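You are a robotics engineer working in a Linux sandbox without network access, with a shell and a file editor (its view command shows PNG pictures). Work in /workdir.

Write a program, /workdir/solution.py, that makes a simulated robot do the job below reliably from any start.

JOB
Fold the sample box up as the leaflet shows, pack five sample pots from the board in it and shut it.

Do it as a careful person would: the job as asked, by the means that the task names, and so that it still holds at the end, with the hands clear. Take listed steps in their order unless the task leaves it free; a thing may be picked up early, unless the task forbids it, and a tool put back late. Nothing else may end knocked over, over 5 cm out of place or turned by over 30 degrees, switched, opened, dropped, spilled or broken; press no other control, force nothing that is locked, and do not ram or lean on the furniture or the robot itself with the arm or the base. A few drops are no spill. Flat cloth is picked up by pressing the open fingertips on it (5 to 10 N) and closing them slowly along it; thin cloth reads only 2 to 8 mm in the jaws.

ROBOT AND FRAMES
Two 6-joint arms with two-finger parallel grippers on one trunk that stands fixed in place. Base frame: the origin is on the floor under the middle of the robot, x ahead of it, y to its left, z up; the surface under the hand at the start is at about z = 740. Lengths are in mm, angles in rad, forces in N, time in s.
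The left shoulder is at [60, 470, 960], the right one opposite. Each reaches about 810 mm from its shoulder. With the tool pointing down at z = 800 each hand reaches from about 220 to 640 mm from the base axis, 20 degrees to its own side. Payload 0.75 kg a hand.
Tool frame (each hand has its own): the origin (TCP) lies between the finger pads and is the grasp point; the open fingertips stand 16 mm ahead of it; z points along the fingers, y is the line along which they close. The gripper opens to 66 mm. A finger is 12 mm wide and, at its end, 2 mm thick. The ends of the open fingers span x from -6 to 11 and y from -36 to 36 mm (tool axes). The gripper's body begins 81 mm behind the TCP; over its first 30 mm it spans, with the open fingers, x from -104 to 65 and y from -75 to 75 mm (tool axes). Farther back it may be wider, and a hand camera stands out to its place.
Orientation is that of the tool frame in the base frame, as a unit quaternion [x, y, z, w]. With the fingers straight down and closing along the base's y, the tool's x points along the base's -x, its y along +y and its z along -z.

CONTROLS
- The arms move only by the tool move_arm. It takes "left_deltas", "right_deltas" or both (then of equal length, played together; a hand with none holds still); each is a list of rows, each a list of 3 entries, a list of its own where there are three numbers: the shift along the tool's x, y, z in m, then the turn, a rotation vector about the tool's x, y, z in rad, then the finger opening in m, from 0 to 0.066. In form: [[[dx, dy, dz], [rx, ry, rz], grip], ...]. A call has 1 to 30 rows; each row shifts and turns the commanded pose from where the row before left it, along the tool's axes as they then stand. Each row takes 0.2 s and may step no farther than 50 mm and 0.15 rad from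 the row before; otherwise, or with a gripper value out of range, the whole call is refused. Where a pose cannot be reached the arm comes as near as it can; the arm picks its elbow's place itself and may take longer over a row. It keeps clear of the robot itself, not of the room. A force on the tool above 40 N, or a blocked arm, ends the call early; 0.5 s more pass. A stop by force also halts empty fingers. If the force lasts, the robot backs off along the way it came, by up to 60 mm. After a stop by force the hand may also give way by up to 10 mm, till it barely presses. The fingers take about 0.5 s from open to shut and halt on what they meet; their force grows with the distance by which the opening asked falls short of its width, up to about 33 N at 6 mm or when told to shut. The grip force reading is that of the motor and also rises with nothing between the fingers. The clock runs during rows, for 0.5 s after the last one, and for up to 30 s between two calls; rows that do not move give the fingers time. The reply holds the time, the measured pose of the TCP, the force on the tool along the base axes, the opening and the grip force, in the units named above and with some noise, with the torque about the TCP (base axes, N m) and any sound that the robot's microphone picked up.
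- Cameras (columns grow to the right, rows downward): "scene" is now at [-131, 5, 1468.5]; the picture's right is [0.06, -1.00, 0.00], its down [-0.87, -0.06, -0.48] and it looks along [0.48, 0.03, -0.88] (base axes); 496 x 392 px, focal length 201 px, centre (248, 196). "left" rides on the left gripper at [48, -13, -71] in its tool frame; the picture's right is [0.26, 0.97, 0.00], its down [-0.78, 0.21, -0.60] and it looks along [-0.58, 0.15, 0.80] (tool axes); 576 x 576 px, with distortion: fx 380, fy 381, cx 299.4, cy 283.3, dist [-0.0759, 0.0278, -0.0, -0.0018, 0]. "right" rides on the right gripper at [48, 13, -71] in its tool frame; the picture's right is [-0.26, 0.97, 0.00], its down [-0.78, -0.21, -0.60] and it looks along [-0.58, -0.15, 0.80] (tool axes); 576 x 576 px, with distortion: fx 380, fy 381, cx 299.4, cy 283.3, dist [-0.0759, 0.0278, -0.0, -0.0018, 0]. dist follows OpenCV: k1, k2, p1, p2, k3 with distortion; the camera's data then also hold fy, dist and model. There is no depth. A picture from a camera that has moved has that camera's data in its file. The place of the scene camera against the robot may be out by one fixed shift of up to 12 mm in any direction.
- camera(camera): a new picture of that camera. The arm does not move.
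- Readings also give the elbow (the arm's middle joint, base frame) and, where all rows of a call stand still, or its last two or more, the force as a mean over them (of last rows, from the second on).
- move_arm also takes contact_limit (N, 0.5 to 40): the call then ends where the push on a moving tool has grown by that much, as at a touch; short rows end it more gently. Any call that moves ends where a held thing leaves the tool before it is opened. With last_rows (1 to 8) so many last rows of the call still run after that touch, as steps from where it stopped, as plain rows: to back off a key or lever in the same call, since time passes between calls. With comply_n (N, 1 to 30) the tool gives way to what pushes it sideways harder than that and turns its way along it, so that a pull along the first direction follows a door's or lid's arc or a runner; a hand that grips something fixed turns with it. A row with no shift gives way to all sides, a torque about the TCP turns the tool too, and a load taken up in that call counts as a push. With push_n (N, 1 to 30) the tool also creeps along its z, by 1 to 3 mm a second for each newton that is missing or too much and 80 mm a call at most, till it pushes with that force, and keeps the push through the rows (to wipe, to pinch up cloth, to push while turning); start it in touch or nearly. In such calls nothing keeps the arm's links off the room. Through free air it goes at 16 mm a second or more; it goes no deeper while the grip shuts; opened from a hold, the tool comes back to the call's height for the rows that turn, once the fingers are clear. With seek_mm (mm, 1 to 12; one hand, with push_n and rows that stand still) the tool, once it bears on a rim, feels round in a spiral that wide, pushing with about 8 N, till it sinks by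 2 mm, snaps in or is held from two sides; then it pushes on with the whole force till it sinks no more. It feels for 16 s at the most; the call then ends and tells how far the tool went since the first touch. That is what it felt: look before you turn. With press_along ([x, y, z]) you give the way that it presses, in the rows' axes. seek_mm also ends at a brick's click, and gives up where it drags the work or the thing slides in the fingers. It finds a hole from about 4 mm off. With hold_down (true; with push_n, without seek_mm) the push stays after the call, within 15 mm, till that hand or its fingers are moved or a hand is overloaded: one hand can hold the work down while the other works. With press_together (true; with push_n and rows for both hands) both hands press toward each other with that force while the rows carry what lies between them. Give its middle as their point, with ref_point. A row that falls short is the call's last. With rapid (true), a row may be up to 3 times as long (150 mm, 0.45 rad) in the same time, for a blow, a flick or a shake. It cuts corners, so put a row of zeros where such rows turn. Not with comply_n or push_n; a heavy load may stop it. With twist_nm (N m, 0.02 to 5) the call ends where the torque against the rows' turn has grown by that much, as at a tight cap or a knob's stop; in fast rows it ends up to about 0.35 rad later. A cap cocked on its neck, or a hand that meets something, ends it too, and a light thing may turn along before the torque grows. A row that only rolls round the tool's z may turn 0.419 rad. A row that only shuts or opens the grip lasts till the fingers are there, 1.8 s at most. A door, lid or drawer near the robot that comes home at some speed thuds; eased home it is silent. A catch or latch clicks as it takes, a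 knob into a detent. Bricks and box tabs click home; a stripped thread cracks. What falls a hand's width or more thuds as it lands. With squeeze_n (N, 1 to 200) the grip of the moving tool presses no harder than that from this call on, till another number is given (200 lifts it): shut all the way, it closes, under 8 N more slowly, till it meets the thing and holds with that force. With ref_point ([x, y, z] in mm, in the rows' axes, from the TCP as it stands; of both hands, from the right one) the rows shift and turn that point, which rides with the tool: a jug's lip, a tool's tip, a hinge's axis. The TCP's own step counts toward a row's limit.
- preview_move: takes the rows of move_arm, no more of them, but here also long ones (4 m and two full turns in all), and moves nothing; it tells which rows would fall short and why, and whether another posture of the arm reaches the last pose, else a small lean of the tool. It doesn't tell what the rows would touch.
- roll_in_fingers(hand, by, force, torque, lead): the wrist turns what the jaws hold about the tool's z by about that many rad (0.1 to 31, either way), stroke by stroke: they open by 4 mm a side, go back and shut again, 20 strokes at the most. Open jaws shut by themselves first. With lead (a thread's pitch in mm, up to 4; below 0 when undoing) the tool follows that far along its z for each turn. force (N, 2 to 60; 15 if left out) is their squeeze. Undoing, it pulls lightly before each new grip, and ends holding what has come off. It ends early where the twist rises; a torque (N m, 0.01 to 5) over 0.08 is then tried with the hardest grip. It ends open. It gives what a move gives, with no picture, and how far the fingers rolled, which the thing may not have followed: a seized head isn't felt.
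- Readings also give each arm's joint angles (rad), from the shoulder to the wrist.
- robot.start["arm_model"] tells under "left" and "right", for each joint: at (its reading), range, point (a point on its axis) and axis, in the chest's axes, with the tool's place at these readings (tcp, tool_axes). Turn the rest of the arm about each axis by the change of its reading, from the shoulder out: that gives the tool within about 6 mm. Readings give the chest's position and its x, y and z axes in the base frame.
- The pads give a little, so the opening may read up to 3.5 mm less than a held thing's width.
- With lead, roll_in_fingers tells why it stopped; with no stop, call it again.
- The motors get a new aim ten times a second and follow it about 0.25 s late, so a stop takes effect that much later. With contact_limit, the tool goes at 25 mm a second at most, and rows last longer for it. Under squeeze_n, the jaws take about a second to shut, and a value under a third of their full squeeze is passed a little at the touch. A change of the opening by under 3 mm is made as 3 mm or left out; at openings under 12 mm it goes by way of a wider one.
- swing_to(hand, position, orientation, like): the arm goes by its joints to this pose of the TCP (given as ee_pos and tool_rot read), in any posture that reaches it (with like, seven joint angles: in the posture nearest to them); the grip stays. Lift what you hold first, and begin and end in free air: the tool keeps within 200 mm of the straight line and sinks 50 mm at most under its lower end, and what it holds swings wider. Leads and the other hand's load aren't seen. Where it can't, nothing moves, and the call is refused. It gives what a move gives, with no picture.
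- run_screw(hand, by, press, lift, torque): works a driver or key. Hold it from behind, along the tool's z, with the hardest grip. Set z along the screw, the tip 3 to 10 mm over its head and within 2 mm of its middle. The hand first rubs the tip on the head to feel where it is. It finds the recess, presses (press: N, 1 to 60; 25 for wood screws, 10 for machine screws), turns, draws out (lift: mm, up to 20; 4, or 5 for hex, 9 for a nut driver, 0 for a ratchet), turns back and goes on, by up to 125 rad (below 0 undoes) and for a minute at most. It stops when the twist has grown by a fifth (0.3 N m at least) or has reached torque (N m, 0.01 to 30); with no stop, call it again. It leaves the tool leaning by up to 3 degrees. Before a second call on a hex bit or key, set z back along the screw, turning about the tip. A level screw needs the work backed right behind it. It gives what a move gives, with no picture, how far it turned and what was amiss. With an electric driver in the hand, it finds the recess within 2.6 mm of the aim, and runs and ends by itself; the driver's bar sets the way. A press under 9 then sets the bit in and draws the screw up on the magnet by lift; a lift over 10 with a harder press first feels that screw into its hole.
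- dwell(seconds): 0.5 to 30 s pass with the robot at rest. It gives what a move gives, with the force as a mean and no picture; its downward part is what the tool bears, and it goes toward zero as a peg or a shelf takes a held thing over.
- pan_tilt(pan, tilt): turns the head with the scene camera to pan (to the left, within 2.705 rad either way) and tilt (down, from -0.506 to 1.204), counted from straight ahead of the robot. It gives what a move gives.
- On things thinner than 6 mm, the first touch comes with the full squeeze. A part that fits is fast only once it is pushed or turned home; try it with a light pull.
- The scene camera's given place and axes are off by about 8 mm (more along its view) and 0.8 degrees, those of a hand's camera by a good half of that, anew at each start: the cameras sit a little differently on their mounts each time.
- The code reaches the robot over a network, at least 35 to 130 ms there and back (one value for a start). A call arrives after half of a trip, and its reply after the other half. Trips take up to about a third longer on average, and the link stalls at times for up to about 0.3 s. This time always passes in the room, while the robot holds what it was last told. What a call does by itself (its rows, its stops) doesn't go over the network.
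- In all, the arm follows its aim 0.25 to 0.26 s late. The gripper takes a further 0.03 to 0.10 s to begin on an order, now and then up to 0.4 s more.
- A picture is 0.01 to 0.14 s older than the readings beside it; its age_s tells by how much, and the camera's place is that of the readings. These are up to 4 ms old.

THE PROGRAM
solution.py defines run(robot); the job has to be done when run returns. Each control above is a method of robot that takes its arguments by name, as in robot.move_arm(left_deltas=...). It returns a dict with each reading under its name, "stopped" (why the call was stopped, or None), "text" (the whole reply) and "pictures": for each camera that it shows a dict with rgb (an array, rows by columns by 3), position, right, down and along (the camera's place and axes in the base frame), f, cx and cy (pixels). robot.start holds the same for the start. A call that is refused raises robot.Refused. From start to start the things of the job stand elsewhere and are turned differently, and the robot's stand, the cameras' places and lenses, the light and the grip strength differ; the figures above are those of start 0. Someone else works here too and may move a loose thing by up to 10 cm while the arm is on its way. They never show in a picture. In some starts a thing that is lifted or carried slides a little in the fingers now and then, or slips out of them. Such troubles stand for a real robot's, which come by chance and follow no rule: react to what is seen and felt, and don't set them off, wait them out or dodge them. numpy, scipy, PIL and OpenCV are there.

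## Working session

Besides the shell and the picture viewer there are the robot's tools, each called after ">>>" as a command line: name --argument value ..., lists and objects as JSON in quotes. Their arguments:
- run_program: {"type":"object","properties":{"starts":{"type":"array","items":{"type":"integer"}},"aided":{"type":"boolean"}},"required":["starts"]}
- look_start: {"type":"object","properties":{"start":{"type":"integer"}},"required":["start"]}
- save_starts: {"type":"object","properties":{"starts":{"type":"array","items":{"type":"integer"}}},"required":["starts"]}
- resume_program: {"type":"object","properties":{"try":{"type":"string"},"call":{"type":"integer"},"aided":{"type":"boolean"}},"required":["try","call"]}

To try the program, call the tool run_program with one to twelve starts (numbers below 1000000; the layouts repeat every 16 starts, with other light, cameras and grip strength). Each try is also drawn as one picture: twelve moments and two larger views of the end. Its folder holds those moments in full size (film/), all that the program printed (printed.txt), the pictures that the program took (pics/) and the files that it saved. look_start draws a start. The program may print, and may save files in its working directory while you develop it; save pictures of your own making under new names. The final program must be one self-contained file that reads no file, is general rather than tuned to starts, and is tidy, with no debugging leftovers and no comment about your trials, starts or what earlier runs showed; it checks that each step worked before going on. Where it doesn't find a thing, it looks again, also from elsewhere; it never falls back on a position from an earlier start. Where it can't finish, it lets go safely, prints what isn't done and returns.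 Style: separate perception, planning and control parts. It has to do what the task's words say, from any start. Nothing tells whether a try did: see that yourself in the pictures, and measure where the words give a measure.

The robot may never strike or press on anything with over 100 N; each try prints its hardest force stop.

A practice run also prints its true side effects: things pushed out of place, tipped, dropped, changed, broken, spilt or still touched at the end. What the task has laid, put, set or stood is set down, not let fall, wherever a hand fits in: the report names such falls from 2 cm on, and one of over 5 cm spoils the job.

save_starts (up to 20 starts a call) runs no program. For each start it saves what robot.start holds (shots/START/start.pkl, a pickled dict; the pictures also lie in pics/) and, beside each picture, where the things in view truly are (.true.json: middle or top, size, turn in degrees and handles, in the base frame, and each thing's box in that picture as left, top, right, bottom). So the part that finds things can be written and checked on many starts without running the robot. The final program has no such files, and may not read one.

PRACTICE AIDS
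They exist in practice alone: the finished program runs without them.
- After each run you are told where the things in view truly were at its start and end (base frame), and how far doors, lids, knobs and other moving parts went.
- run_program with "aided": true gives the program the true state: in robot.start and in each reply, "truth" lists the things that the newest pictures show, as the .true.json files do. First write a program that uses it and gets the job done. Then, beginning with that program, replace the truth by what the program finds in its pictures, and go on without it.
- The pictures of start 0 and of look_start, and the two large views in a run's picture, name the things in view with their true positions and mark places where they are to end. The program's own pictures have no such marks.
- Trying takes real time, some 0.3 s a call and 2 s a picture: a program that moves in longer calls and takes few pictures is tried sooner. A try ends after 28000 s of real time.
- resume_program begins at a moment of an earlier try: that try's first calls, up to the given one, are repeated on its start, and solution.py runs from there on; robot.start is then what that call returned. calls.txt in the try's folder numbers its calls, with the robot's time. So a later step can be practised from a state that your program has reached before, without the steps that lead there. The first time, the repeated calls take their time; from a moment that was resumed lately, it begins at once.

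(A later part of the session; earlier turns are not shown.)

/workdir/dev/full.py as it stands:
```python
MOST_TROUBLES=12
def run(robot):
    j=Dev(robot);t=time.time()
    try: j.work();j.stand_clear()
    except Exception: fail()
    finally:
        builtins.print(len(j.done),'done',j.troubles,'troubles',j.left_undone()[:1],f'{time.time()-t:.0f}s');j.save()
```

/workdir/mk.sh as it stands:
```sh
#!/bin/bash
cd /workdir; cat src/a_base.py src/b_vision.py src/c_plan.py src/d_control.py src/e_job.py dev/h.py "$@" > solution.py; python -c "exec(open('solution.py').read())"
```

```bash
cd /workdir && ./mk.sh dev/full.py && head -20 tmp/p1.py && (timeout 560 python tmp/p4.py "[0,1,2,3,4,5,6,7]" "[0]" > tmp/p4a.txt 2>&1 & timeout 560 python tmp/p4.py "[8,9,10,11,12,13,14,15]" "[0]" > tmp/p4b.txt 2>&1; wait; cat tmp/p4a.txt tmp/p4b.txt)
```

```text
import sys,time,pickle,glob,os;sys.path.insert(0,".")
exec("".join(open(f).read() for f in sorted(glob.glob("src/*.py"))+["dev/h.py"]));LOUD=True
np.set_printoptions(precision=1,suppress=True,linewidth=220)
LAY={0:((409,206,-19),(406,-205,165),(708,427,-76)),1:((315,136,-98),(330,-199,145),(676,545,-96)),2:((295,114,-119),(416,-249,178),(566,495,-96)),3:((341,211,-88),(363,-107,33),(662,630,-77)),4:((350,170,-4),(315,-234,143),(640,505,-81)),5:((301,221,27),(315,-125,27),(699,527,-90)),6:((370,232,-65),(452,-57,191),(797,637,-88)),7:((404,277,-96),(434,-72,242),(731,660,-104)),8:((294,197,-63),(433,-136,-59),(639,567,-77)),9:((344,172,-68),(388,-141,200),(719,583,-94)),10:((326,103,-29),(395,-186,-57),(667,433,-78)),11:((327,128,-80),(329,-161,64),(562,531,-85)),12:((336,204,-102),(472,-112,147),(714,558,-84)),13:((304,292,-96),(328,-103,153),(552,618,-98)),14:((338,290,-123),(374,-125,-82),(632,615,-95)),15:((381,261,-51),(479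,-145,147),(760,600,-85))}
def world(s):
    b,bo,lf=LAY[s];F=on_table(bo)
    return World(Box(*b),np.array(bo,float),np.array(lf,float),[F.out([x,y,9]) for x,y in ((-40,-85),(-40,0),(-40,85),(40,43),(40,-43))])
if __name__=='__main__':
  t=time.time();flap_ways('left side');print(time.time()-t)
  for s in LAY:
    w=world(s);t=time.time();o=[]
    for n in ('left side','right side'):
        p=choose(flap_ways(n),w);o.append(p and (p.hand,round(p.merit),p.way.cost))
    print(s,o,round(time.time()-t,2))
0 0  ->(281,242,-20)l RSl17 ->(405,380,64)l LSl20 RBEl20 LFEl20 RFEl20 LBEl12 LSUl20 RSUl20 ->(348,185,144)l FWl15[0] ->(332,144,-40)l BWl9 LLWl20 ->(319,142,-9)l RLWl20 LFl20 ->(315,142,-10) Pl20 Ll17 15s
1 0  LSl9 ->(411,168,-145)l RSl17 RFEl20 RBEl20 LFEl20 LBEl20 LSUl20 RSUl20 ->(343,195,139)l FWl13[0] ->(372,106,-15)l BWl18 LLWl18 ->(310,165,-2)l RLWl15 LFl17 ->(322,133,-10)l Pl20 Ll18 15s
2 0  LSl20 ->(362,170,-108)l RSl9 RBEl20 LFEl20 ->(349,24,-64)l LBEl20 RFEr10 LSUl20 RSUr20 ->(316,198,177)lll FWl13[1] ->(421,-0,18)ll BWl19 LLWl14 ->(437,36,43)r RLWl17 LFl15 ->(368,30,-5)r Pl17 Ll13 16s
3 0  LSl10 ->(382,263,-96)l RSl20 RBEl20 LBEl20 RFEl19 LFEl20 LSUl20 RSUl20 ->(437,132,-131)l FWl-3[8] ->(335,131,-5)l BWl15 RLWl15 ->(365,139,-21)l LLWl20 LFl20 ->(338,138,-17)l Pl20 ->(338,138,-17) Ll7 15s
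4 0  ->(292,189,-2)l RSl20 ->(415,189,69)l LSl17 RFEl20 RBEl20 LFEl20 LBEl20 LSUl20 RSUl20 ->(343,180,143)l FWl15[0] ->(342,48,-27)l BWl12 LLWl20 ->(309,165,-0)l RLWl10 LFl13 ->(322,154,-1)l Pl20 Ll15 14s
5 0  RSl20 ->(392,173,-144)l LSl20 RBEl20 LFEl20 LBEl20 RFEl15 LSUl20 RSUl20 ->(403,164,-143)l FWl4[3] ->(420,86,-19)l BWl16 LLWl20 ->(314,144,-8)r RLWl20 LFl20 ->(403,104,-27)r Pl20 ->(403,104,-27) Ll8 15s
6 0  LSl8 ->(415,278,-110)l RSl20 RFEl20 RBEl20 LFEl20 LBEl20 LSUl20 RSUl20 ->(356,193,125)l FWl9[2] ->(407,162,6)l BWl6 ->(538,297,73)l RLWl20 LLWl20 LFl18 ->(318,144,3)l Pl20 Ll14 13s
7 0  LSl20 RSl18 RFEl20 RBEl20 LBEl20 LFEl20 LSUl20 RSUl20 ->(349,200,125)l FWl6[2] ->(347,169,-2)l BWl6 RLWl18 ->(374,150,-20)l LLWl20 LFl20 ->(361,147,-20)l Pl20 Ll13 11s
8 0  ->(288,246,-64)l RSl12 ->(437,214,-121)l LSl14 RFEl20 RBEl20 LFEl20 LBEl20 LSUl20 RSUl20 ->(337,188,144)l FWl13[1] ->(319,58,-24)l BWl20 LLWl20 ->(323,85,-10)l RLWl12 LFl20 ->(321,87,-11) Pl20 Ll11 15s
9 0  ->(307,267,-67)l RSl17 ->(400,315,-119)l LSl20 RBEl20 LFEl20 LBEl20 RFEl16 LSUl20 RSUl20 ->(358,193,122)l FWl6[2] ->(323,106,-9)l BWl9 RLWl9 ->(328,117,-24)l LLWl20 LFl20 ->(328,117,-23) Pl20 ->(328,117,-23) Ll8 16s
10 0  ->(292,82,-29)l RSr8 ->(417,357,31)l LSl14 RBEl20 LFEl20 LBEl17 ->(361,177,138)l RFEl20 LSUl20 RSUl13 FWl14[0] ->(328,36,-31)l BWl17 LLWl20 ->(312,137,-8)l RLWl19 LFl20 ->(318,144,-12)l Pl20 Ll19 14s
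11 0  ->(380,126,-79)l LSl17 ->(393,167,-142)l RSl14 RBEl20 LBEl20 RFEl15 LFEl9 RSUl20 LSUl16 ->(415,154,-141)l FWl0[3] ->(340,59,-5)l BWl20 ->(550,103,60)l LLWl17 RLWl17 LFl15 ->(355,101,-13)l Pl20 Ll9 14s
12 0  LSl20 ->(467,295,-133)l RSl20 RFEl20 RBEl20 LFEl20 LBEl20 LSUl20 RSUl20 ->(364,173,150)l FWl14[1] ->(329,38,-35)l BWl17 LLWl20 ->(328,100,-9)l RLWl13 LFl20 ->(330,98,-10)l Pl20 Ll18 13s
13 0  ->(360,251,-94)l RSl20 LSl9 RBEl20 ->(466,155,-91)l LFEl20 RFEl19 LBEl17 LSUl20 RSUl13 ->(487,122,-150)l FWl4[1] ->(445,136,33)ll BWl5 LLWl11 ->(463,140,54)l RLWl20 LFl18 ->(314,140,-2)l Pl20 ->(326,143,9)l Ll11 14s
14 0  LSl17 ->(406,171,-112)l RSl17 RFEl20 RBEl20 LFEl20 LBEl20 LSUl20 RSUl20 ->(451,137,-125)l FWl-7[8] ->(500,63,5)l BWl8 ->(560,182,59)l LLWl20 RLWl20 LFl15 ->(316,156,1)l Pl20 Ll15 12s
15 0  LSl12 ->(381,264,-88)l RSl20 RFEl20 RBEl20 LBEl20 LFEl11 LSUl20 RSUl20 ->(333,183,161)l FWl15[3] ->(329,15,-41)l BWl13 LLWl20 ->(316,150,-10)ll RLWl20 LFl20 ->(324,134,-9)l Pl20 Ll18 13s
```

>>> resume_program --try "116_start100" --call 293 --aided true

```text
start 100: the program ran to its end; ended at 2464 s after 712 calls; force stops 0; side effects: sample board pots was pushed out of place; picture: runs/122_start100/film.png
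truly, at the start (base frame, mm): sample box middle [350.0, 170.0, 741.0], turned -4.0 degrees; sample pot middle [398.0, -191.0, 761.0], turned 113.0 degrees; sample box inside top [350.0, 171.0, 743.0], turned -4.0 degrees; sample pot middle [347.0, -258.0, 761.0], turned 147.0 degrees; sample pot middle [295.0, -326.0, 761.0], turned -179.0 degrees; sample pot middle [257.0, -244.0, 761.0], turned 164.0 degrees; sample pot middle [309.0, -176.0, 761.0], turned 130.0 degrees; sample box inner wall middle [339.0, 16.0, 741.0], turned to -0.0 degrees (shut 90.0, open 0.0); sample box wall top middle [341.0, 43.0, 741.0], turned to -0.0 degrees (shut 90.0, open 0.0); sample box front wall middle [343.0, 71.0, 741.0], turned to -0.0 degrees (shut 90.0, open 0.0); sample box left front ear middle [217.0, 80.0, 741.0], turned to -0.0 degrees (shut 90.0, open 0.0); sample box right front ear middle [468.0, 60.0, 741.0], turned to -0.0 degrees (shut 90.0, open 0.0); sample box left side middle [225.0, 179.0, 741.0], turned to 0.0 degrees (shut 90.0, open 0.0); board middle [315.0, -234.0, 744.0], turned 143.0 degrees; sample box right side middle [476.0, 160.0, 741.0], turned to 0.0 degrees (shut 90.0, open 0.0); sample box back wall middle [358.0, 268.0, 741.0], turned to -0.0 degrees (shut 90.0, open 0.0)
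truly, at the end (base frame, mm): sample box middle [302.0, -23.0, 741.0], turned -35.0 degrees; sample pot middle [316.0, -2.0, 755.0], turned 75.0 degrees; sample box inside top [303.0, -22.0, 743.0], turned -35.0 degrees; sample pot middle [370.0, -12.0, 755.0], turned 33.0 degrees; sample pot middle [288.0, 47.0, 755.0], turned 101.0 degrees; sample pot middle [349.0, -49.0, 755.0], turned -164.0 degrees; sample pot middle [264.0, 12.0, 755.0], turned 174.0 degrees; sample box right lid wing middle [457.0, -2.0, 834.0], turned to 19.2 degrees (shut 90.0, open 0.0); sample box lid flap middle [353.0, 49.0, 903.0], turned to 77.8 degrees (shut 90.0, open 0.0); sample box lid middle [367.0, 70.0, 831.0], turned to 69.4 degrees (shut 90.0, open 0.0); sample box right side middle [385.0, -82.0, 766.0], turned to 89.0 degrees (shut 90.0, open 0.0); sample box right back ear middle [405.0, -6.0, 766.0], turned to 84.4 degrees (shut 90.0, open 0.0); sample box back wall middle [358.0, 56.0, 752.0], turned to 24.8 degrees (shut 90.0, open 0.0); sample box wall top middle [261.0, -81.0, 791.0], turned to 82.3 degrees (shut 90.0, open 0.0); sample box inner wall middle [263.0, -78.0, 767.0], turned to 96.8 degrees (shut 90.0, open 0.0); sample box front wall middle [259.0, -84.0, 766.0], turned to 89.5 degrees (shut 90.0, open 0.0)
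truly, parts that move: sample box inner wall turns from 90 (shut) to 0 (open) degrees: -0 at the start, -2 to 109.2 on the way, 96.8 at the end; sample box wall top turns from 90 (shut) to 0 (open) degrees: -0 at the start, -0 to 95.7 on the way, 82.3 at the end; sample box front wall turns from 90 (shut) to 0 (open) degrees: -0 at the start, -0.2 to 91.1 on the way, 89.5 at the end; sample box left front ear turns from 90 (shut) to 0 (open) degrees: -0 at the start, -15.2 to 138.6 on the way, 89.6 at the end; sample box right front ear turns from 90 (shut) to 0 (open) degrees: -0 at the start, -11.8 to 153.5 on the way, 89.6 at the end; sample box left side turns from 90 (shut) to 0 (open) degrees: 0 at the start, 0 to 143.3 on the way, 89.1 at the end; sample box right side turns from 90 (shut) to 0 (open) degrees: 0 at the start, 0 to 141.7 on the way, 89 at the end; sample box back wall turns from 90 (shut) to 0 (open) degrees: -0 at the start, -0.8 to 91.1 on the way, 24.8 at the end
Traceback (most recent call last): | File "solution.py", line 2738, in fold | File "solution.py", line 2824, in next_step | <run_path>.Trouble: the lid cannot be reached | Traceback (most recent call last): | File "solution.py", line 2799, in recover | File "solution.py", line 2804, in recover | File "solution.py", line 2317, in look | <run_path>.Trouble: the box is not to be seen as it should be
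14 done 13 troubles ['lid'] 1223s
```

```bash
cd /workdir && cut -c1-170 runs/122_start100/out.txt | head -120
```

```text
/workdir/runs/116_start100/marks.pkl
resume front wall 770.5 770.6
   station [515.4  78.5  24.8] | 359,179,150 RS:89 RFE:90 RBE:84 FW:90 WT:82 IW:97 LS:89 LFE:90 LBE:83
   fit 301 l 0 0.65 [ 5.3  2.6 -0.4] WT:+6 IW:-11
   the wall is no 2.0 | 360,179,150 
   fit 310 l 54 0.89 [ 6.1 -2.3  0.1] WT:+7 IW:-11
  plan back wall left 9 0.0
== before back wall call 310 t 820 511,79,25 
   seat 0.2 | 513,81,25 
   rock 6.4 -4.2 -289.0 23.7 | 513,81,26 LF:49
   prised | 513,81,26 LF:23
   lifted | 513,82,26 BW:13 LID:11 LF:25
   the flap is no 2.0 | 513,82,26 BW:15 LF:20
   the flap has l 2.0 | 513,83,26 BW:90 LID:6 LF:-4 LBE:90
   sunk | 512,84,27 BW:48 LID:-0 LBE:86
   left | 512,84,27 RBE:85 BW:43 LF:4
   fit 338 l 54 0.84 [ 5.3 -1.3  0.3] WT:+7 IW:-10
   seen 44.0 0.0 0.0 | 511,82,26 
== back wall call 338 t 898 511,82,26 
  plan left lid wing left 17 0
== before left lid wing call 338 t 898 511,82,26 
   fit 343 l 0 0.72 [2.1 4.2 0.8] IW:-9
   entered | 511,82,26 
   the flap is no 3.6 | 527,85,31 BW:38 LLW:16
   the flap has l 2.4 | 521,98,35 LID:3 LF:-3 LLW:137
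   sunk | 515,80,28 LID:-2 LF:4 LLW:86
   left | 515,81,28 LLW:80
   fit 352 l 54 0.62 [ 3.2 -0.4  0.2] IW:-9 LLW:+8
   seen 68.0 6.5 0.0 | 515,81,28 
   TROUBLE the left lid wing may not have stayed | 515,81,28 
   fit 358 l 54 0.84 [ 5.1 -2.   0. ] WT:+7 IW:-11 BW:+31 LID:+8 LLW:-80
   fit 361 l 54 0.86 [ 6.4 -2.6 -0.1] WT:+7 IW:-11 BW:+31 LID:+8 LLW:-80
   fit 364 l 54 0.83 [ 2.3  0.2 -0.1] WT:+9 IW:-10 BW:+31 LID:+8 LLW:-80
   found 36.0 2.2 111.0 | 515,81,28 
== left lid wing call 364 t 968 515,81,28 
   station [322.3 141.2   2.9] | 515,81,28 
   fit 371 l 0 0.54 [ 4.2  0.2 -0.2] WT:+8 IW:-8 LLW:+31
   fit 371 l 40 0.57 [ 4.6 -0.2 -0.3] WT:+7 IW:-8 LLW:+31
   the wall is no 2.0 | 511,79,28 
   fit 378 l 54 0.73 [ 4.   0.5 -0.2] WT:+7 IW:-10 LLW:+26
  plan right lid wing left 20 0
== before right lid wing call 378 t 1012 316,140,3 LBE:84
   fit 382 l 0 0.72 [ 7.4 -0.4  0.2] IW:-10 LLW:+31
   entered | 316,140,3 
   the flap is no 2.6 | 311,140,2 BW:36 LID:2 RLW:22
   the flap has l 2.4 | 302,141,-4 RLW:136 LF:-9
   sunk | 316,134,1 LID:-2 RLW:85 LF:-1
   left | 315,134,2 RLW:80
   fit 391 l 54 0.73 [ 4.3  0.5 -0.7] WT:+7 IW:-10 LLW:+26
   seen 28.0 8.7 81.0 | 315,134,2 
== right lid wing call 391 t 1046 315,134,2 
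  plan lid flap left 20 0.0
== before lid flap call 391 t 1046 315,134,2 
   fit 395 l 0 0.69 [ 4.6  3.5 -1.7] WT:+8 IW:-8 BW:-8 LID:+10 LLW:+31
   entered | 315,134,2 
   the flap is no 2.0 | 313,136,1 LID:1 LF:28
   the flap has l 2.0 | 314,136,1 LF:115
   sunk | 312,135,1 LF:69
   left | 312,135,1 LF:67
   fit 404 l 54 0.82 [ 4.7 -0.5 -0.5] WT:+6 IW:-10 BW:-7 LID:+9 LLW:+24
   seen 28.0 6.5 96.0 | 312,135,1 
== lid flap call 404 t 1084 312,135,1 
   fit 407 l 54 0.81 [ 4.6 -0.7 -0.5] WT:+6 IW:-10 BW:-6 LID:+7 LF:+28 LLW:+23
   stock 5 0 | 312,135,1 
   station [316.6 134.3  -9.5] | 312,135,1 
   fit 416 l 0 0.66 [ 6.2  1.5 -0.6] WT:+7 IW:-8 BW:-8 LID:+7 LF:+29 LLW:+31
   the wall is no 2.0 | 311,135,1 
   fit 423 l 54 0.75 [ 4.1  0.5 -0.6] WT:+6 IW:-10 LID:+7 LF:+33 LLW:+26
== before pots call 423 t 1122 310,132,-9 
  carry right [ 315. -180.  749.] [314. 133. 743.] 9 lean 34.0
   pot [-1.4 10.1  0. ] | 310,132,-9 
   again [0.3 0.5 0. ] | 310,132,-9 
   lowered [ 0.2 -0.3 -2. ] 1.3 | 310,132,-9 
   the pot is not 38.4 | 310,132,-9 
   fit 438 r 0 0.76 [ 4.3  4.2 -0.4] WT:+8 IW:-7 LID:+7 LF:+28 LLW:+31
   the pot has sl 38.4 | 310,132,-9 
   lowered [-0.3 -2.5 -3. ] 2.9 | 310,132,-9 
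   stands [-1.3 -5.1  0. ] | 310,132,-9 
== pot call 442 t 1156 310,132,-9 
  carry right [ 265. -248.  749.] [270.   0. 740.] 17 lean 0.0
   pot [-0.2  5.3  0. ] | 310,132,-9 
   again [0.2 0.  0. ] | 310,132,-9 
   lowered [-0.2 -1.3 -0. ] 2.0 | 310,132,-9 
   the pot is not 39.8 | 310,132,-9 
   the pot has sl 39.8 | 310,132,-9 
   lowered [ 0.3 -1.7  1. ] 8.5 | 310,132,-9 
   stands [ 0.4 -1.2  0. ] | 310,132,-9 
== pot' call 458 t 1182 310,132,-9 
  carry left [270.  -1. 740.] [370. 154. 743.] 17 lean 0.0
   pot [-0.  -1.2  0. ] | 310,132,-9 
   again [ 0.8 -0.2  0. ] | 310,132,-9 
   lowered [-1.   1.2 -0.5] 2.6 | 310,132,-9 
   the pot is not 39.1 | 310,132,-9 
   fit 473 l 0 0.74 [ 3.5  1.3 -0.4] WT:+10 IW:-13 BW:-8 LID:+7 LF:+29 LLW:+31
   the pot has sl 39.1 | 310,132,-9 
   lowered [-1.6  1.  -0.7] 5.7 | 310,132,-9 
   stands [-3.5 -0.1  0. ] | 310,132,-9 
== pot'' call 477 t 1215 310,132,-9 
  carry right [ 404. -193.  749.] [270.   0. 740.] 17 lean 0.0
   pot [-0.6  2.9  0. ] | 310,132,-9 
   again [ 0.3 -0.2  0. ] | 310,132,-9 
   lowered [-1.4 -1.5 -1.4] 2.2 | 310,132,-9 
   the pot is not 39.8 | 310,132,-9 
   the pot has sl 39.8 | 310,132,-9 
   lowered [ 0.6 -1.1  0.5] 9.4 | 310,132,-9 
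   stands [1.1 0.2 0. ] | 310,132,-9 
== pot''' call 495 t 1249 310,132,-9 
  carry left [271.   0. 740.] [267. 168. 743.] 17 lean 12.0
   pot [-0.1 -1.6  0. ] | 310,132,-9 
   again [ 0.4 -0.1  0. ] | 310,132,-9 
   lowered [-0.6  0.8 -0.8] 1.9 | 310,132,-9 
   the pot is not 38.9 | 310,132,-9 
   fit 510 l 0 0.69 [ 5.4  3.1 -0.3] WT:+8 IW:-9 BW:-7 LID:+7 LF:+29 LLW:+31
   the pot has sl 38.9 | 310,132,-9 
   lowered [-2.1  1.1 -1.3] 2.8 | 310,132,-9 
   stands [-0.8 -0.5  0. ] | 310,132,-9 
== pot'''' call 514 t 1281 310,132,-9 
  carry right [ 354. -262.  749.] [270.   0. 740.] 14 lean 0.0
   pot [1.2 4.  0. ] | 310,132,-9 
   again [0.2 0.3 0. ] | 310,132,-9 
```

View /workdir/runs/122_start100/film.png

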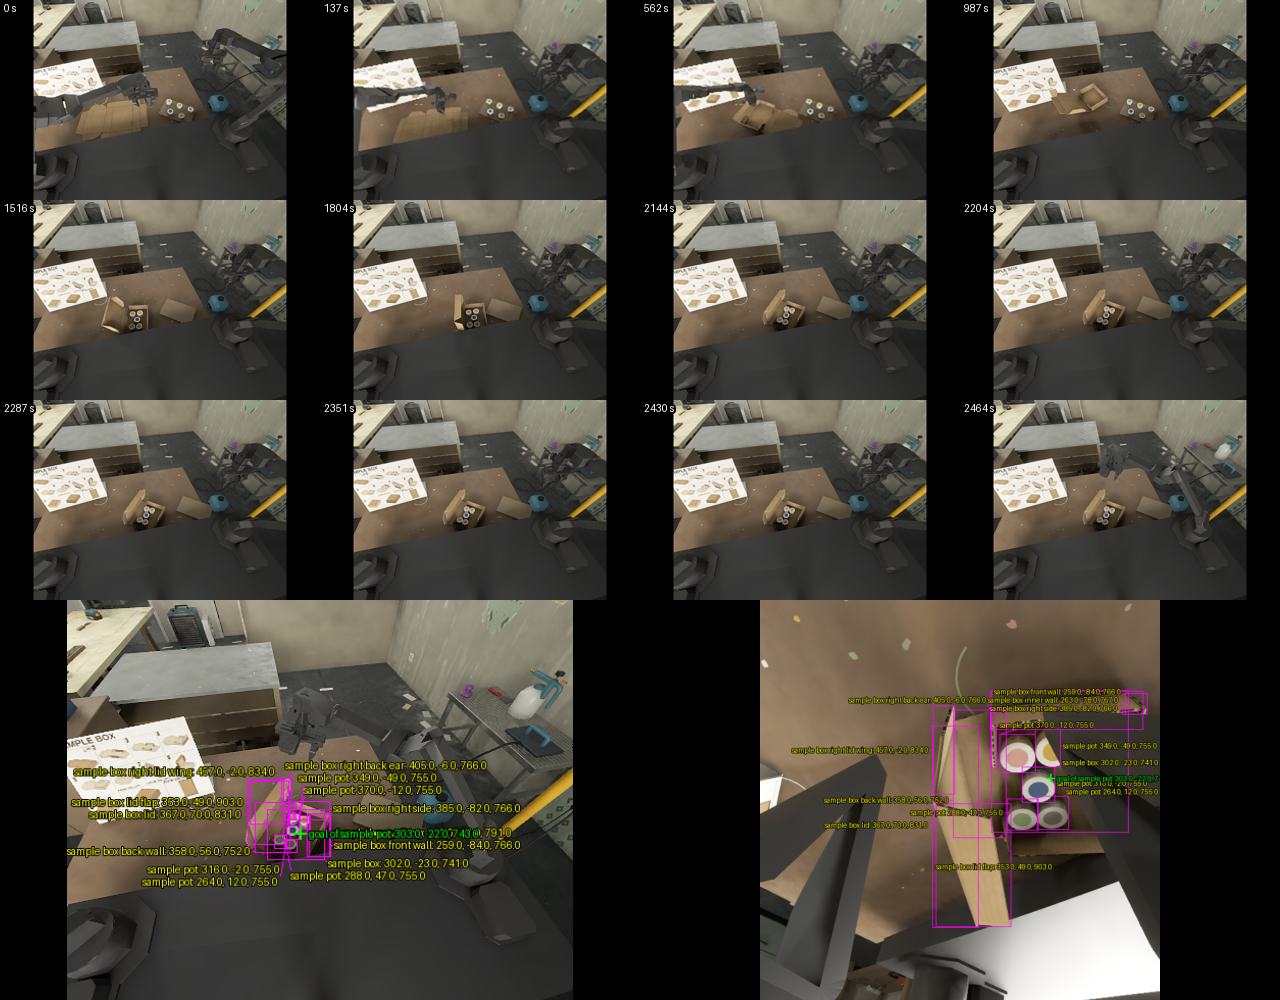

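```bash
cd /workdir && cut -c1-170 runs/122_start100/out.txt | sed -n 140,200p; grep -n "def find_angles" -A40 src/b_vision.py; diff <(sed -n '/^def on_lid/,/^def lid_top/p' tmp/src_v20/c_plan.py) /dev/null | head -5; grep -n "wing\|flap" tmp/src_v20/c_plan.py | head -40
```

```text
   lowered [-0.7 -0.9 -0.4] 1.6 | 310,132,-9 
   the pot is not 39.4 | 310,132,-9 
   the pot has sl 39.4 | 310,132,-9 
   lowered [-1.  -0.7  0.6] 7.2 | 310,132,-9 
   stands [0.6 0.5 0. ] | 310,132,-9 
== pot''''''' call 568 t 1375 310,132,-9 
  carry left [271.   0. 740.] [258. 115. 743.] 13 lean 12.0
   pot [-0.7 -1.5  0. ] | 310,132,-9 
   again [-0.2 -0.1  0. ] | 310,132,-9 
   lowered [-0.6  1.8 -2. ] 1.6 | 310,132,-9 
   the pot is not 39.1 | 310,132,-9 
   fit 584 l 0 0.65 [ 5.4  2.2 -0.1] WT:+8 IW:-11 BW:-8 LID:+7 LF:+29 LLW:+31
   the pot has sl 39.1 | 310,132,-9 
   lowered [ 0.3  2.1 -0.5] 1.9 | 310,132,-9 
   stands [-0.  2.  0.] | 310,132,-9 
== pot'''''''' call 588 t 1408 310,132,-9 
   fit 591 l 54 0.76 [ 3.5  1.  -0.5] WT:+8 IW:-12 LID:+7 LF:+27 LLW:+30
   stock 0 5 | 310,132,-9 
== before pots' call 594 t 1421 310,132,-9 
== pots call 594 t 1421 310,132,-9 
  plan lid left 17 0.0
== before lid call 594 t 1421 310,132,-9 
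   fit 598 r 0 0.59 [3.6 8.3 0.1] FW:-7 WT:+9 IW:-7 BW:-8 LID:+7 LF:+29 LLW:+31
   fit 598 r 40 0.58 [5.9 7.9 0.1] IW:-7 BW:-8 LID:+7 LF:+29 LLW:+31
   fit 602 l 0 0.59 [ 3.8  2.9 -0.8] IW:-11 BW:-9 LID:+7 LF:+28 LLW:+31
   fit 602 l 40 0.74 [ 3.9  1.9 -0.6] WT:+7 IW:-8 LID:+7 LF:+29 LLW:+31
   swept | 319,127,-13 RBE:105 BW:91 LID:41 RLW:78 LBE:105
   tuck [ 2.7  6.5 -1.7] | 297,61,-9 RBE:88 BW:66 LID:19 LBE:88
   press [ 0.5 -1.2  2.1] | 297,61,-9 
   fit 616 l 54 0.34 [14.4 78.1 -2.5] WT:+9 BW:+45 LID:+66 RLW:+12 LF:+23
   fit 619 s 130.0 0.65 [ 34.6 110.   58.3] WT:+7 IW:-7 BW:+36 LID:+65 RLW:+12 LF:+23 LLW:+12
   fit 622 l 54 0.28 [ 36.8 107.7  62.5] WT:+8 IW:-7 BW:+43 LID:+70 RLW:+12 LF:+23 LLW:+11
   fit 625 l 54 0.35 [33.4 84.5 69.9] FW:+6 WT:+8 IW:-7 BW:+46 LID:+74 RLW:+12 LF:+23 LLW:+11
   fit 628 s 260.0 0.60 [35.  24.9 91. ] WT:+8 IW:-7 BW:+46 LID:+65 RLW:+12 LF:+23 LLW:+10
   fit 632 l 54 0.47 [36.7 18.2 89.5] WT:+9 BW:+48 LID:+69 RLW:+12 LF:+23 LS:+6 LLW:+11
   TROUBLE the box is not to be seen as it should be | 295,61,-8 RBE:86 BW:46 LBE:86
   fit 637 l 54 0.45 [33.  -6.6 89.7] WT:+10 LID:-16 RLW:+11 LLW:+11
   fit 637 l 54 0.46 [33.6 -9.  90.1] WT:+9 IW:-6 RLW:+14 LLW:+11
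   fit 637 l 54 0.49 [33.3 -9.  90.2] WT:+9 IW:-6 LID:+30 RLW:+8 LLW:+11
   fit 637 l 54 0.45 [33.1 17.9 89.4] WT:+8 IW:-7 BW:+44 LID:+73 RLW:+11 LF:+23 LS:+7 LLW:+11
   fit 640 s 130.0 0.43 [144.5 150.7 119. ] WT:+9 LID:-16 RLW:+12 LLW:+12
   fit 640 s 130.0 0.48 [45.9 65.7 92.4] WT:+6 IW:-8 BW:+9 RLW:+12 LLW:+10
   fit 640 s 130.0 0.53 [44.  70.6 92.4] WT:+6 IW:-7 LID:+28 RLW:+12 LLW:+11
   fit 640 s 130.0 0.58 [ 46.  113.1  92.5] WT:+8 IW:-7 BW:+42 LID:+67 RLW:+12 LF:+23 LLW:+10
   fit 643 l 54 0.40 [44.6 60.7 89.8] WT:+9 LID:-16 RLW:+15 LLW:+11
   fit 643 l 54 0.38 [44.7 60.8 89.8] WT:+9 RLW:+16 LLW:+12
   fit 643 l 54 0.33 [46.3 57.5 87.6] WT:+10 LID:+30 RLW:+10 LLW:+11
   fit 643 l 54 0.44 [44.9 61.2 89.3] WT:+8 IW:-7 BW:+38 LID:+67 RLW:+12 LF:+24 LLW:+11
   fit 647 l 54 0.28 [ 53.1 109.5  73.5] WT:+7 IW:-8 BW:-8 LID:-16 RLW:+12 LLW:+13
   fit 647 l 54 0.26 [ 41.8 106.4  80.3] WT:+8 IW:-6 BW:+6 RLW:+12 LLW:+9
   fit 647 l 54 0.25 [39.1 99.1 80.9] WT:+8 IW:-6 BW:+7 LID:+27 RLW:+12 LLW:+7
   fit 647 l 54 0.27 [ 45.7 101.5  76.5] WT:+8 IW:-7 BW:+43 LID:+70 RLW:+12 LF:+23 LLW:+11
   fit 650 s 260.0 0.48 [ 65.3 151.7 178.8] WT:+9 BW:-8 LID:-16 RLW:+8 LLW:+11
   fit 650 s 260.0 0.52 [47.  63.5 92. ] IW:-9 BW:+7 RLW:+12 LLW:+11
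   fit 650 s 260.0 0.54 [43.8 67.9 91. ] IW:-8 LID:+29 RLW:+12 LLW:+12
   fit 650 s 260.0 0.62 [ 34.4 108.4  65.3] WT:+7 IW:-7 BW:+33 LID:+64 RLW:+12 LF:+22 LLW:+11
   fit 654 l 54 0.30 [-22.5  50.9  39.5] WT:+10 LID:-16 RLW:+12 LLW:+11
   fit 654 l 54 0.31 [-22.4  49.3  40.2] WT:+10 RLW:+12 LLW:+11
   fit 654 l 54 0.33 [-22.1  49.7  40.8] WT:+9 LID:+31 RLW:+12 LLW:+11
   fit 654 l 54 0.28 [-21.1  95.2  46.7] WT:+8 IW:-7 BW:+44 LID:+71 RLW:+12 LF:+23 LLW:+11
   TROUBLE the box is not to be seen as it should be | 295,61,-8 
511:def find_angles(sights, screens, in_doubt):
512-    """The angles of the panels in doubt, each given with the most that it can be, from views and the box in them.
513-
514-    Each panel hangs on the one before it, and the first two are looked for together. An edge of a picture that the
515-    rest of the box accounts for tells nothing about them."""
516-    def accounted_for(view, box):
517-        sighting = Sighting(view, BoxShape(box, in_doubt), screens)
518-        clear = sighting.agreement() > 0.5
519-        return cKDTree(sighting.pixels()[clear])
520-
521-    def support(angles):
522-        total = 0.0
523-        for (view, box), known in zip(sights, knowns):
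524-            sighting = Sighting(view, BoxShape(box.bent(angles), names[len(angles):]), screens)
525-            agreement = sighting.agreement()
526-            total += (agreement[moving[sighting.edges.part] & (known.query(sighting.pixels())[0] > 4)] - 0.6).sum()
527-        return total
528-
529-    names, found, knowns = list(in_doubt), {}, [accounted_for(*sight) for sight in sights]
530-    moving = np.array([bool(set(names) & set(lineage(name))) for name in PANELS])
531-    for group in filter(None, (names[:2], names[2:])):
532-        tried = grid(*(np.arange(0, in_doubt[name], min(2.0 + len(group), 300 / PANELS[name].length))
533-                       for name in group))
534-        found = max(({**found, **dict(zip(group, angles))} for angles in tried), key=support)
535-    return found
1,28d0
< def on_lid(wall, lid):
<     """The frame that takes points of the flat lid to where they are at these angles of back wall and lid."""
<     return PANELS['back wall'].folded(wall) @ PANELS['lid'].folded(lid)
< 
143:def on_flap(radius, angle, inward=0.0):
144:    """In the frame of a crease, a point of its flap."""
155:    """One finger comes down on the table beyond a flap's edge, and the hand rocks onto the other, behind the crease."""
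165:    """The outer finger takes the flap by its edge, and the hand rocks on the inner one to lift it.
167:    The flap keeps a part of each lift, so that the next one, from the next of these angles, takes it higher."""
171:        to_edge = on_flap(length, start + RISES, -CARD / 2) - anchors
194:    """From the end of the prising, one finger goes under the lifted flap, the other comes down on it, and they shut."""
197:    beside = on_flap(length, 19, -CARD / 2) - 3 * across
203:    inner = on_flap(length - depth, np.array([28, 28, 39, 50, 60, 60, 60]), CARD / 2)
209:def swinging(radius, start, end, flip, lean, gap=0.0):
211:    return Stroke.of_tip(on_flap(radius, angles), hand_rot(0, angles - 90, lean, flip), gap)
215:    """With a standing flap between the fingers, one goes down behind it; the other presses it over by these points."""
218:    to_flap = np.r_[vectors([-64], 0, [3]), points - anchor]
219:    gaps, tilts = np.linalg.norm(to_flap, axis=1), np.degrees(np.arctan2(to_flap[:, 2], -to_flap[:, 0]))
231:FLAP_PEAKS = {'left side': 158.0, 'right side': 158.0, 'left lid wing': 172.0,
232:              'right lid wing': 172.0, 'lid flap': 116.0}
243:def flap_ways(name):
244:    """Ways to fold a flap while its parent lies flat."""
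246:    angles, swing = ramp(70, peak, 8), min(peak, SWING)
247:    points = np.r_[vectors([-14], 0, [17]), on_flap(np.linspace(24, 30, len(angles)), angles, -CARD / 2)]
251:                   'fold': swinging(radius, 60, swing, flip, lean),
252:                   'return': swinging(radius, swing, rest_angle(swing), flip, lean)}
253:        if peak > swing:
254:            strokes.update(creasing(on_flap(radius, rest_angle(swing)), 46, points, flip, lean))
258:        ways.append(Way(strokes, (name,), ({name: 60}, {name: swing}), (), abs(along) / 8 + lean ** 2 / 45,
308:LID = ('back wall', 'lid', 'left lid wing', 'right lid wing', 'lid flap')
323:    slopes, sink = ramp(1, 86, 5), outer(on_flap(88, ramp(86, 27, 9)))
325:            'stand': under + outer(on_flap(np.interp(slopes, [15, 86], [87, 90]), slopes)), 'sink': sink,
332:    hinge, rot = on_flap(PANELS['front wall'].length, wall), hand_rot(0, tilt, lean, flip)
334:    insert = Stroke.of_tip(on_flap(ramp(86, PANELS['front wall'].length, 8), wall), rot, 44)
337:    part = Stroke.of_tip(on_flap(49 - 4 * shares, wall, -CARD / 2 - 6 * shares),
347:    rear = Stroke.of_tip(on_flap(45.5, walls, -CARD / 2), hand_rot(0, TWIST_TILT, lean, flip), FULL_GAP, -flip,
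383:        descend = Stroke.of_tip(on_flap(30, angle) + vectors(0, 0, [60, 35, 15, 0]),
385:        upright = swinging(30, angle, 90 if angle == 90 else 97, flip, lean)
417:    """Ways to raise the back wall from these angles by a wing of the lid, which swivels between the fingertips.
445:    """Ways for the hand in front: it keeps the box from sliding, then takes the lid's edge and tucks the flap in."""
470:    The wall has to stand before the wings come down on the ears. So the lid is bent from low down, and a lid that is
477:        rising = np.r_[vectors(0, [235, 225, 210], [100, 102, 105]), PANELS['back wall'].frame.out(on_flap(170, walls))]
496:LID_OPEN = [{'back wall': wall, 'lid': lid, 'lid flap': 62.0}
821:        for_panel = {'flap': flap_ways, 'ear': ear_ways, 'wall': wall_ways}
```

```bash
cd /workdir && for d in runs/116_start100 runs/116_start101 runs/116_start104 runs/116_start107; do grep -h -A14 "== before lid call" $d/out.txt | grep -v "   fit" | cut -c1-150 | head -6; grep -h "== .*wing call\|== back wall call\|== lid flap call" $d/out.txt | cut -c1-120; grep -h "^   peak" $d/out.txt | tail -2; done; cat tmp/lidstat.py | head -30
```

```text
== before lid call 627 t 1526 410,49,-19 
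   swept | 410,48,-19 RBE:90 BW:90 LID:53 LBE:90
   tuck [3.3 0.6 9.9] | 414,55,-17 BW:87 LID:89 LF:33
   tuck [1.5 0.1 2.7] | 415,52,-16 LID:82 LF:104
   press [1.  1.6 2.5] | 410,46,-17 LID:92 LF:88
   seen 91.2 89.1 89.9 | 410,46,-17 
== lid flap call 338 t 901 496,-46,30 
== before right lid wing call 338 t 901 496,-46,30 
== right lid wing call 370 t 999 499,-46,30 
== before left lid wing call 370 t 999 499,-46,30 
== left lid wing call 402 t 1092 497,-40,31 
== back wall call 435 t 1183 411,51,-9 
   peak | 501,-47,30 RLW:172
   peak | 499,-44,31 LLW:172
== before lid call 695 t 1656 339,124,13 
   swept | 344,119,13 BW:90 LID:56 LBE:90
   tuck [4.4 3.3 2.4] | 345,123,14 BW:86 LID:82 LF:92
   press [-1.3 -0.5  2.5] | 345,122,14 BW:88 LID:92 LF:88
   seen 87.9 91.3 89.9 | 345,122,14 
== lid call 717 t 1724 345,122,14 
== before right lid wing call 404 t 1045 628,169,76 
== right lid wing call 436 t 1130 622,167,76 
== before left lid wing call 436 t 1130 622,167,76 
== left lid wing call 470 t 1222 623,170,77 
== lid flap call 495 t 1283 624,171,77 
== back wall call 540 t 1396 327,140,3 
   peak | 626,169,76 RLW:170
   peak | 622,167,77 LLW:170
== before lid call 662 t 1503 321,145,0 
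   swept | 321,142,1 RBE:90 BW:90 LID:61 LBE:90
   tuck [4.8 6.4 0.3] | 321,141,1 LID:79 LF:108
   press [1.2 1.7 2.9] | 321,139,0 LID:89 LF:91
   seen 86.1 91.3 89.9 | 321,139,0 
== lid call 684 t 1572 321,139,0 
== lid flap call 389 t 952 511,206,41 
== before right lid wing call 389 t 952 511,206,41 
== right lid wing call 419 t 1034 514,203,41 
== before left lid wing call 419 t 1034 514,203,41 
== left lid wing call 449 t 1108 518,206,40 
== back wall call 483 t 1196 321,145,0 
   peak | 516,204,40 RLW:172
   peak | 516,203,41 LLW:167
== before lid call 759 t 1716 375,61,10 
   swept | 381,54,10 RBE:90 BW:90 LID:57
   tuck [-1.6 -5.8 17.1] | 385,60,12 BW:86 LID:77 LF:83
   tuck [ 2.6 -0.9  2.5] | 380,58,12 LID:83 LF:99
   press [-6.8 -6.4 20.3] | 378,57,11 LID:87 LF:92
   tuck [1.2 1.1 2.4] | 378,57,11 BW:87 LID:92 LF:88
== before right lid wing call 420 t 1006 504,-13,46 
== right lid wing call 452 t 1096 503,-13,46 
== before left lid wing call 468 t 1137 605,124,71 
== left lid wing call 499 t 1221 605,123,71 
== lid flap call 525 t 1290 605,120,70 
== back wall call 561 t 1385 318,122,0 
   peak | 504,-12,46 RLW:171
   peak | 605,122,71 LLW:171
import re,glob,numpy as np,sys
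for f in sorted(glob.glob('runs/1*_start*/out.txt')):
    if int(f.split('/')[1][:3])<int(sys.argv[1]): continue
    L=open(f).read().split('\n')
    for i,l in enumerate(L):
        m=re.match(r"== before lid call (\d+) t \d+ (-?\d+),(-?\d+),(-?\d+)",l)
        if not m: continue
        p=np.array(list(map(float,m.groups()[1:])))
        plan=L[i-1].strip()
        fits=[];rest=[]
        for l2 in L[i+1:i+14]:
            if l2.startswith('=='): break
            m2=re.match(r'\s+swept \| (-?\d+),(-?\d+),(-?\d+) (.*)',l2)
            if m2:
                q=np.array(list(map(float,m2.groups()[:3])));a=np.radians(p[2]);R=np.array([[np.cos(a),-np.sin(a)],[np.sin(a),np.cos(a)]])
                d=(q-p)[:2]@R; lid=re.search(r'LID:(\d+)',m2[4]);bw=re.search(r'BW:(\d+)',m2[4])
                rest.append(f'slide {d.round()} LID {lid and lid[1]} BW {bw and bw[1]}')
            m3=re.match(r'\s+(tuck|press) \[(.*)\]',l2)
            if m3: rest.append(m3[1][0]+m3[2].split()[-1])
            m4=re.match(r'\s+fit \d+ (\w) 0 ([\d.]+) \[(.*?)\]',l2)
            if m4 and not rest:
                a=np.radians(p[2]);R=np.array([[np.cos(a),-np.sin(a)],[np.sin(a),np.cos(a)]])
                fits.append(m4[1]+str((np.array(list(map(float,m4[3].split())))[:2]@R).round()))
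        print(f.split('/')[1],m[1],p.astype(int),plan[9:],*fits,*rest)
```

```bash
cd /workdir && sed -n 598,616p runs/122_start100/log.txt | cut -c1-200; awk '$1>=600 && $1<=616' runs/122_start100/log.txt | cut -c1-200; ls runs/122_start100/pics | tail -50 | head -30; cat runs/122_start100/out.txt | grep -n "== " | cut -c1-100
```

```text
891 camera  0
892 dwell  0
893 camera  0
894 swing_to  0
895 swing_to  0
896 move_arm r [ 251.7  -96.1 1022.7] F[-3. -6. -3.] g66.0 14
897 dwell  0
898 camera  0
899 move_arm r [ 251.7 -465.4 1034.3] F[ 2. -0.  2.] g66.0 15
900 dwell  0
901 camera  0
902 move_arm r [ 356.5   37.5 1027.8] F[-3. -6. -1.] g66.0 22
903 dwell  0
904 camera  0
905 move_arm r [206.5  79.5 976.2] F[-1. -4. -1.] g66.0 16
906 dwell  0
907 camera  0
908 move_arm r [ 252.2 -466.5 1032.5] F[3. 0. 0.] g66.0 25
909 dwell  0
600 swing_to  0
601 dwell  0
602 camera  0
603 move_arm r [301.3  31.  776.5] F[-3. -4.  2.] g35.4 7
604 move_arm l [345.5 224.6 822.4] F[-2.  6.  3.] g64.8 30
605 move_arm l [350.9 209.5 820.5] F[ 2. 18. 14.] g58.1 9
606 move_arm r [302.5  68.3 852. ] F[ 3.  7. -2.] g35.4 28
607 move_arm r [305.1  81.2 820.3] F[ 4.  6. -2.] g35.4 14
608 move_arm r [299.7  56.7 798.2] F[ 0. -1.  2.] g35.4 12
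609 dwell  0
610 move_arm r [301.7  57.  878.7] F[-0. -0. -3.] g35.4 8
611 move_arm l [333.4 203.7 887.4] F[ 0. -0. -3.] g59.7 7
612 dwell  0
613 move_arm r [ 252.5 -467.3 1032.5] F[ 2. -0.  2.] g35.4 25
614 move_arm l [ 215.9  117.  1020.3] F[-3.  4. -2.] g65.6 14
615 dwell  0
616 camera  0
901_right.json
901_right.png
905_left.json
905_left.png
926_left.json
926_left.png
930_scene.json
930_scene.png
933_left.json
933_left.png
936_left.json
936_left.png
939_left.json
939_left.png
942_scene.json
942_scene.png
944_scene.json
944_scene.png
949_right.json
949_right.png
952_scene.json
952_scene.png
954_scene.json
954_scene.png
959_right.json
959_right.png
962_scene.json
962_scene.png
965_right.json
965_right.png
8:== before back wall call 310 t 820 511,79,25 
19:== back wall call 338 t 898 511,82,26 
21:== before left lid wing call 338 t 898 511,82,26 
35:== left lid wing call 364 t 968 515,81,28 
42:== before right lid wing call 378 t 1012 316,140,3 LBE:84
51:== right lid wing call 391 t 1046 315,134,2 
53:== before lid flap call 391 t 1046 315,134,2 
62:== lid flap call 404 t 1084 312,135,1 
69:== before pots call 423 t 1122 310,132,-9 
79:== pot call 442 t 1156 310,132,-9 
88:== pot' call 458 t 1182 310,132,-9 
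98:== pot'' call 477 t 1215 310,132,-9 
107:== pot''' call 495 t 1249 310,132,-9 
117:== pot'''' call 514 t 1281 310,132,-9 
126:== pot''''' call 531 t 1311 310,132,-9 
136:== pot'''''' call 551 t 1346 310,132,-9 
145:== pot''''''' call 568 t 1375 310,132,-9 
155:== pot'''''''' call 588 t 1408 310,132,-9 
158:== before pots' call 594 t 1421 310,132,-9 
159:== pots call 594 t 1421 310,132,-9 
161:== before lid call 594 t 1421 310,132,-9 
233:== before lid' call 703 t 1714 309,59,-8 
271:== before lid'' call 766 t 1876 314,13,-5 
306:== before lid''' call 836 t 2064 333,16,-37 
```

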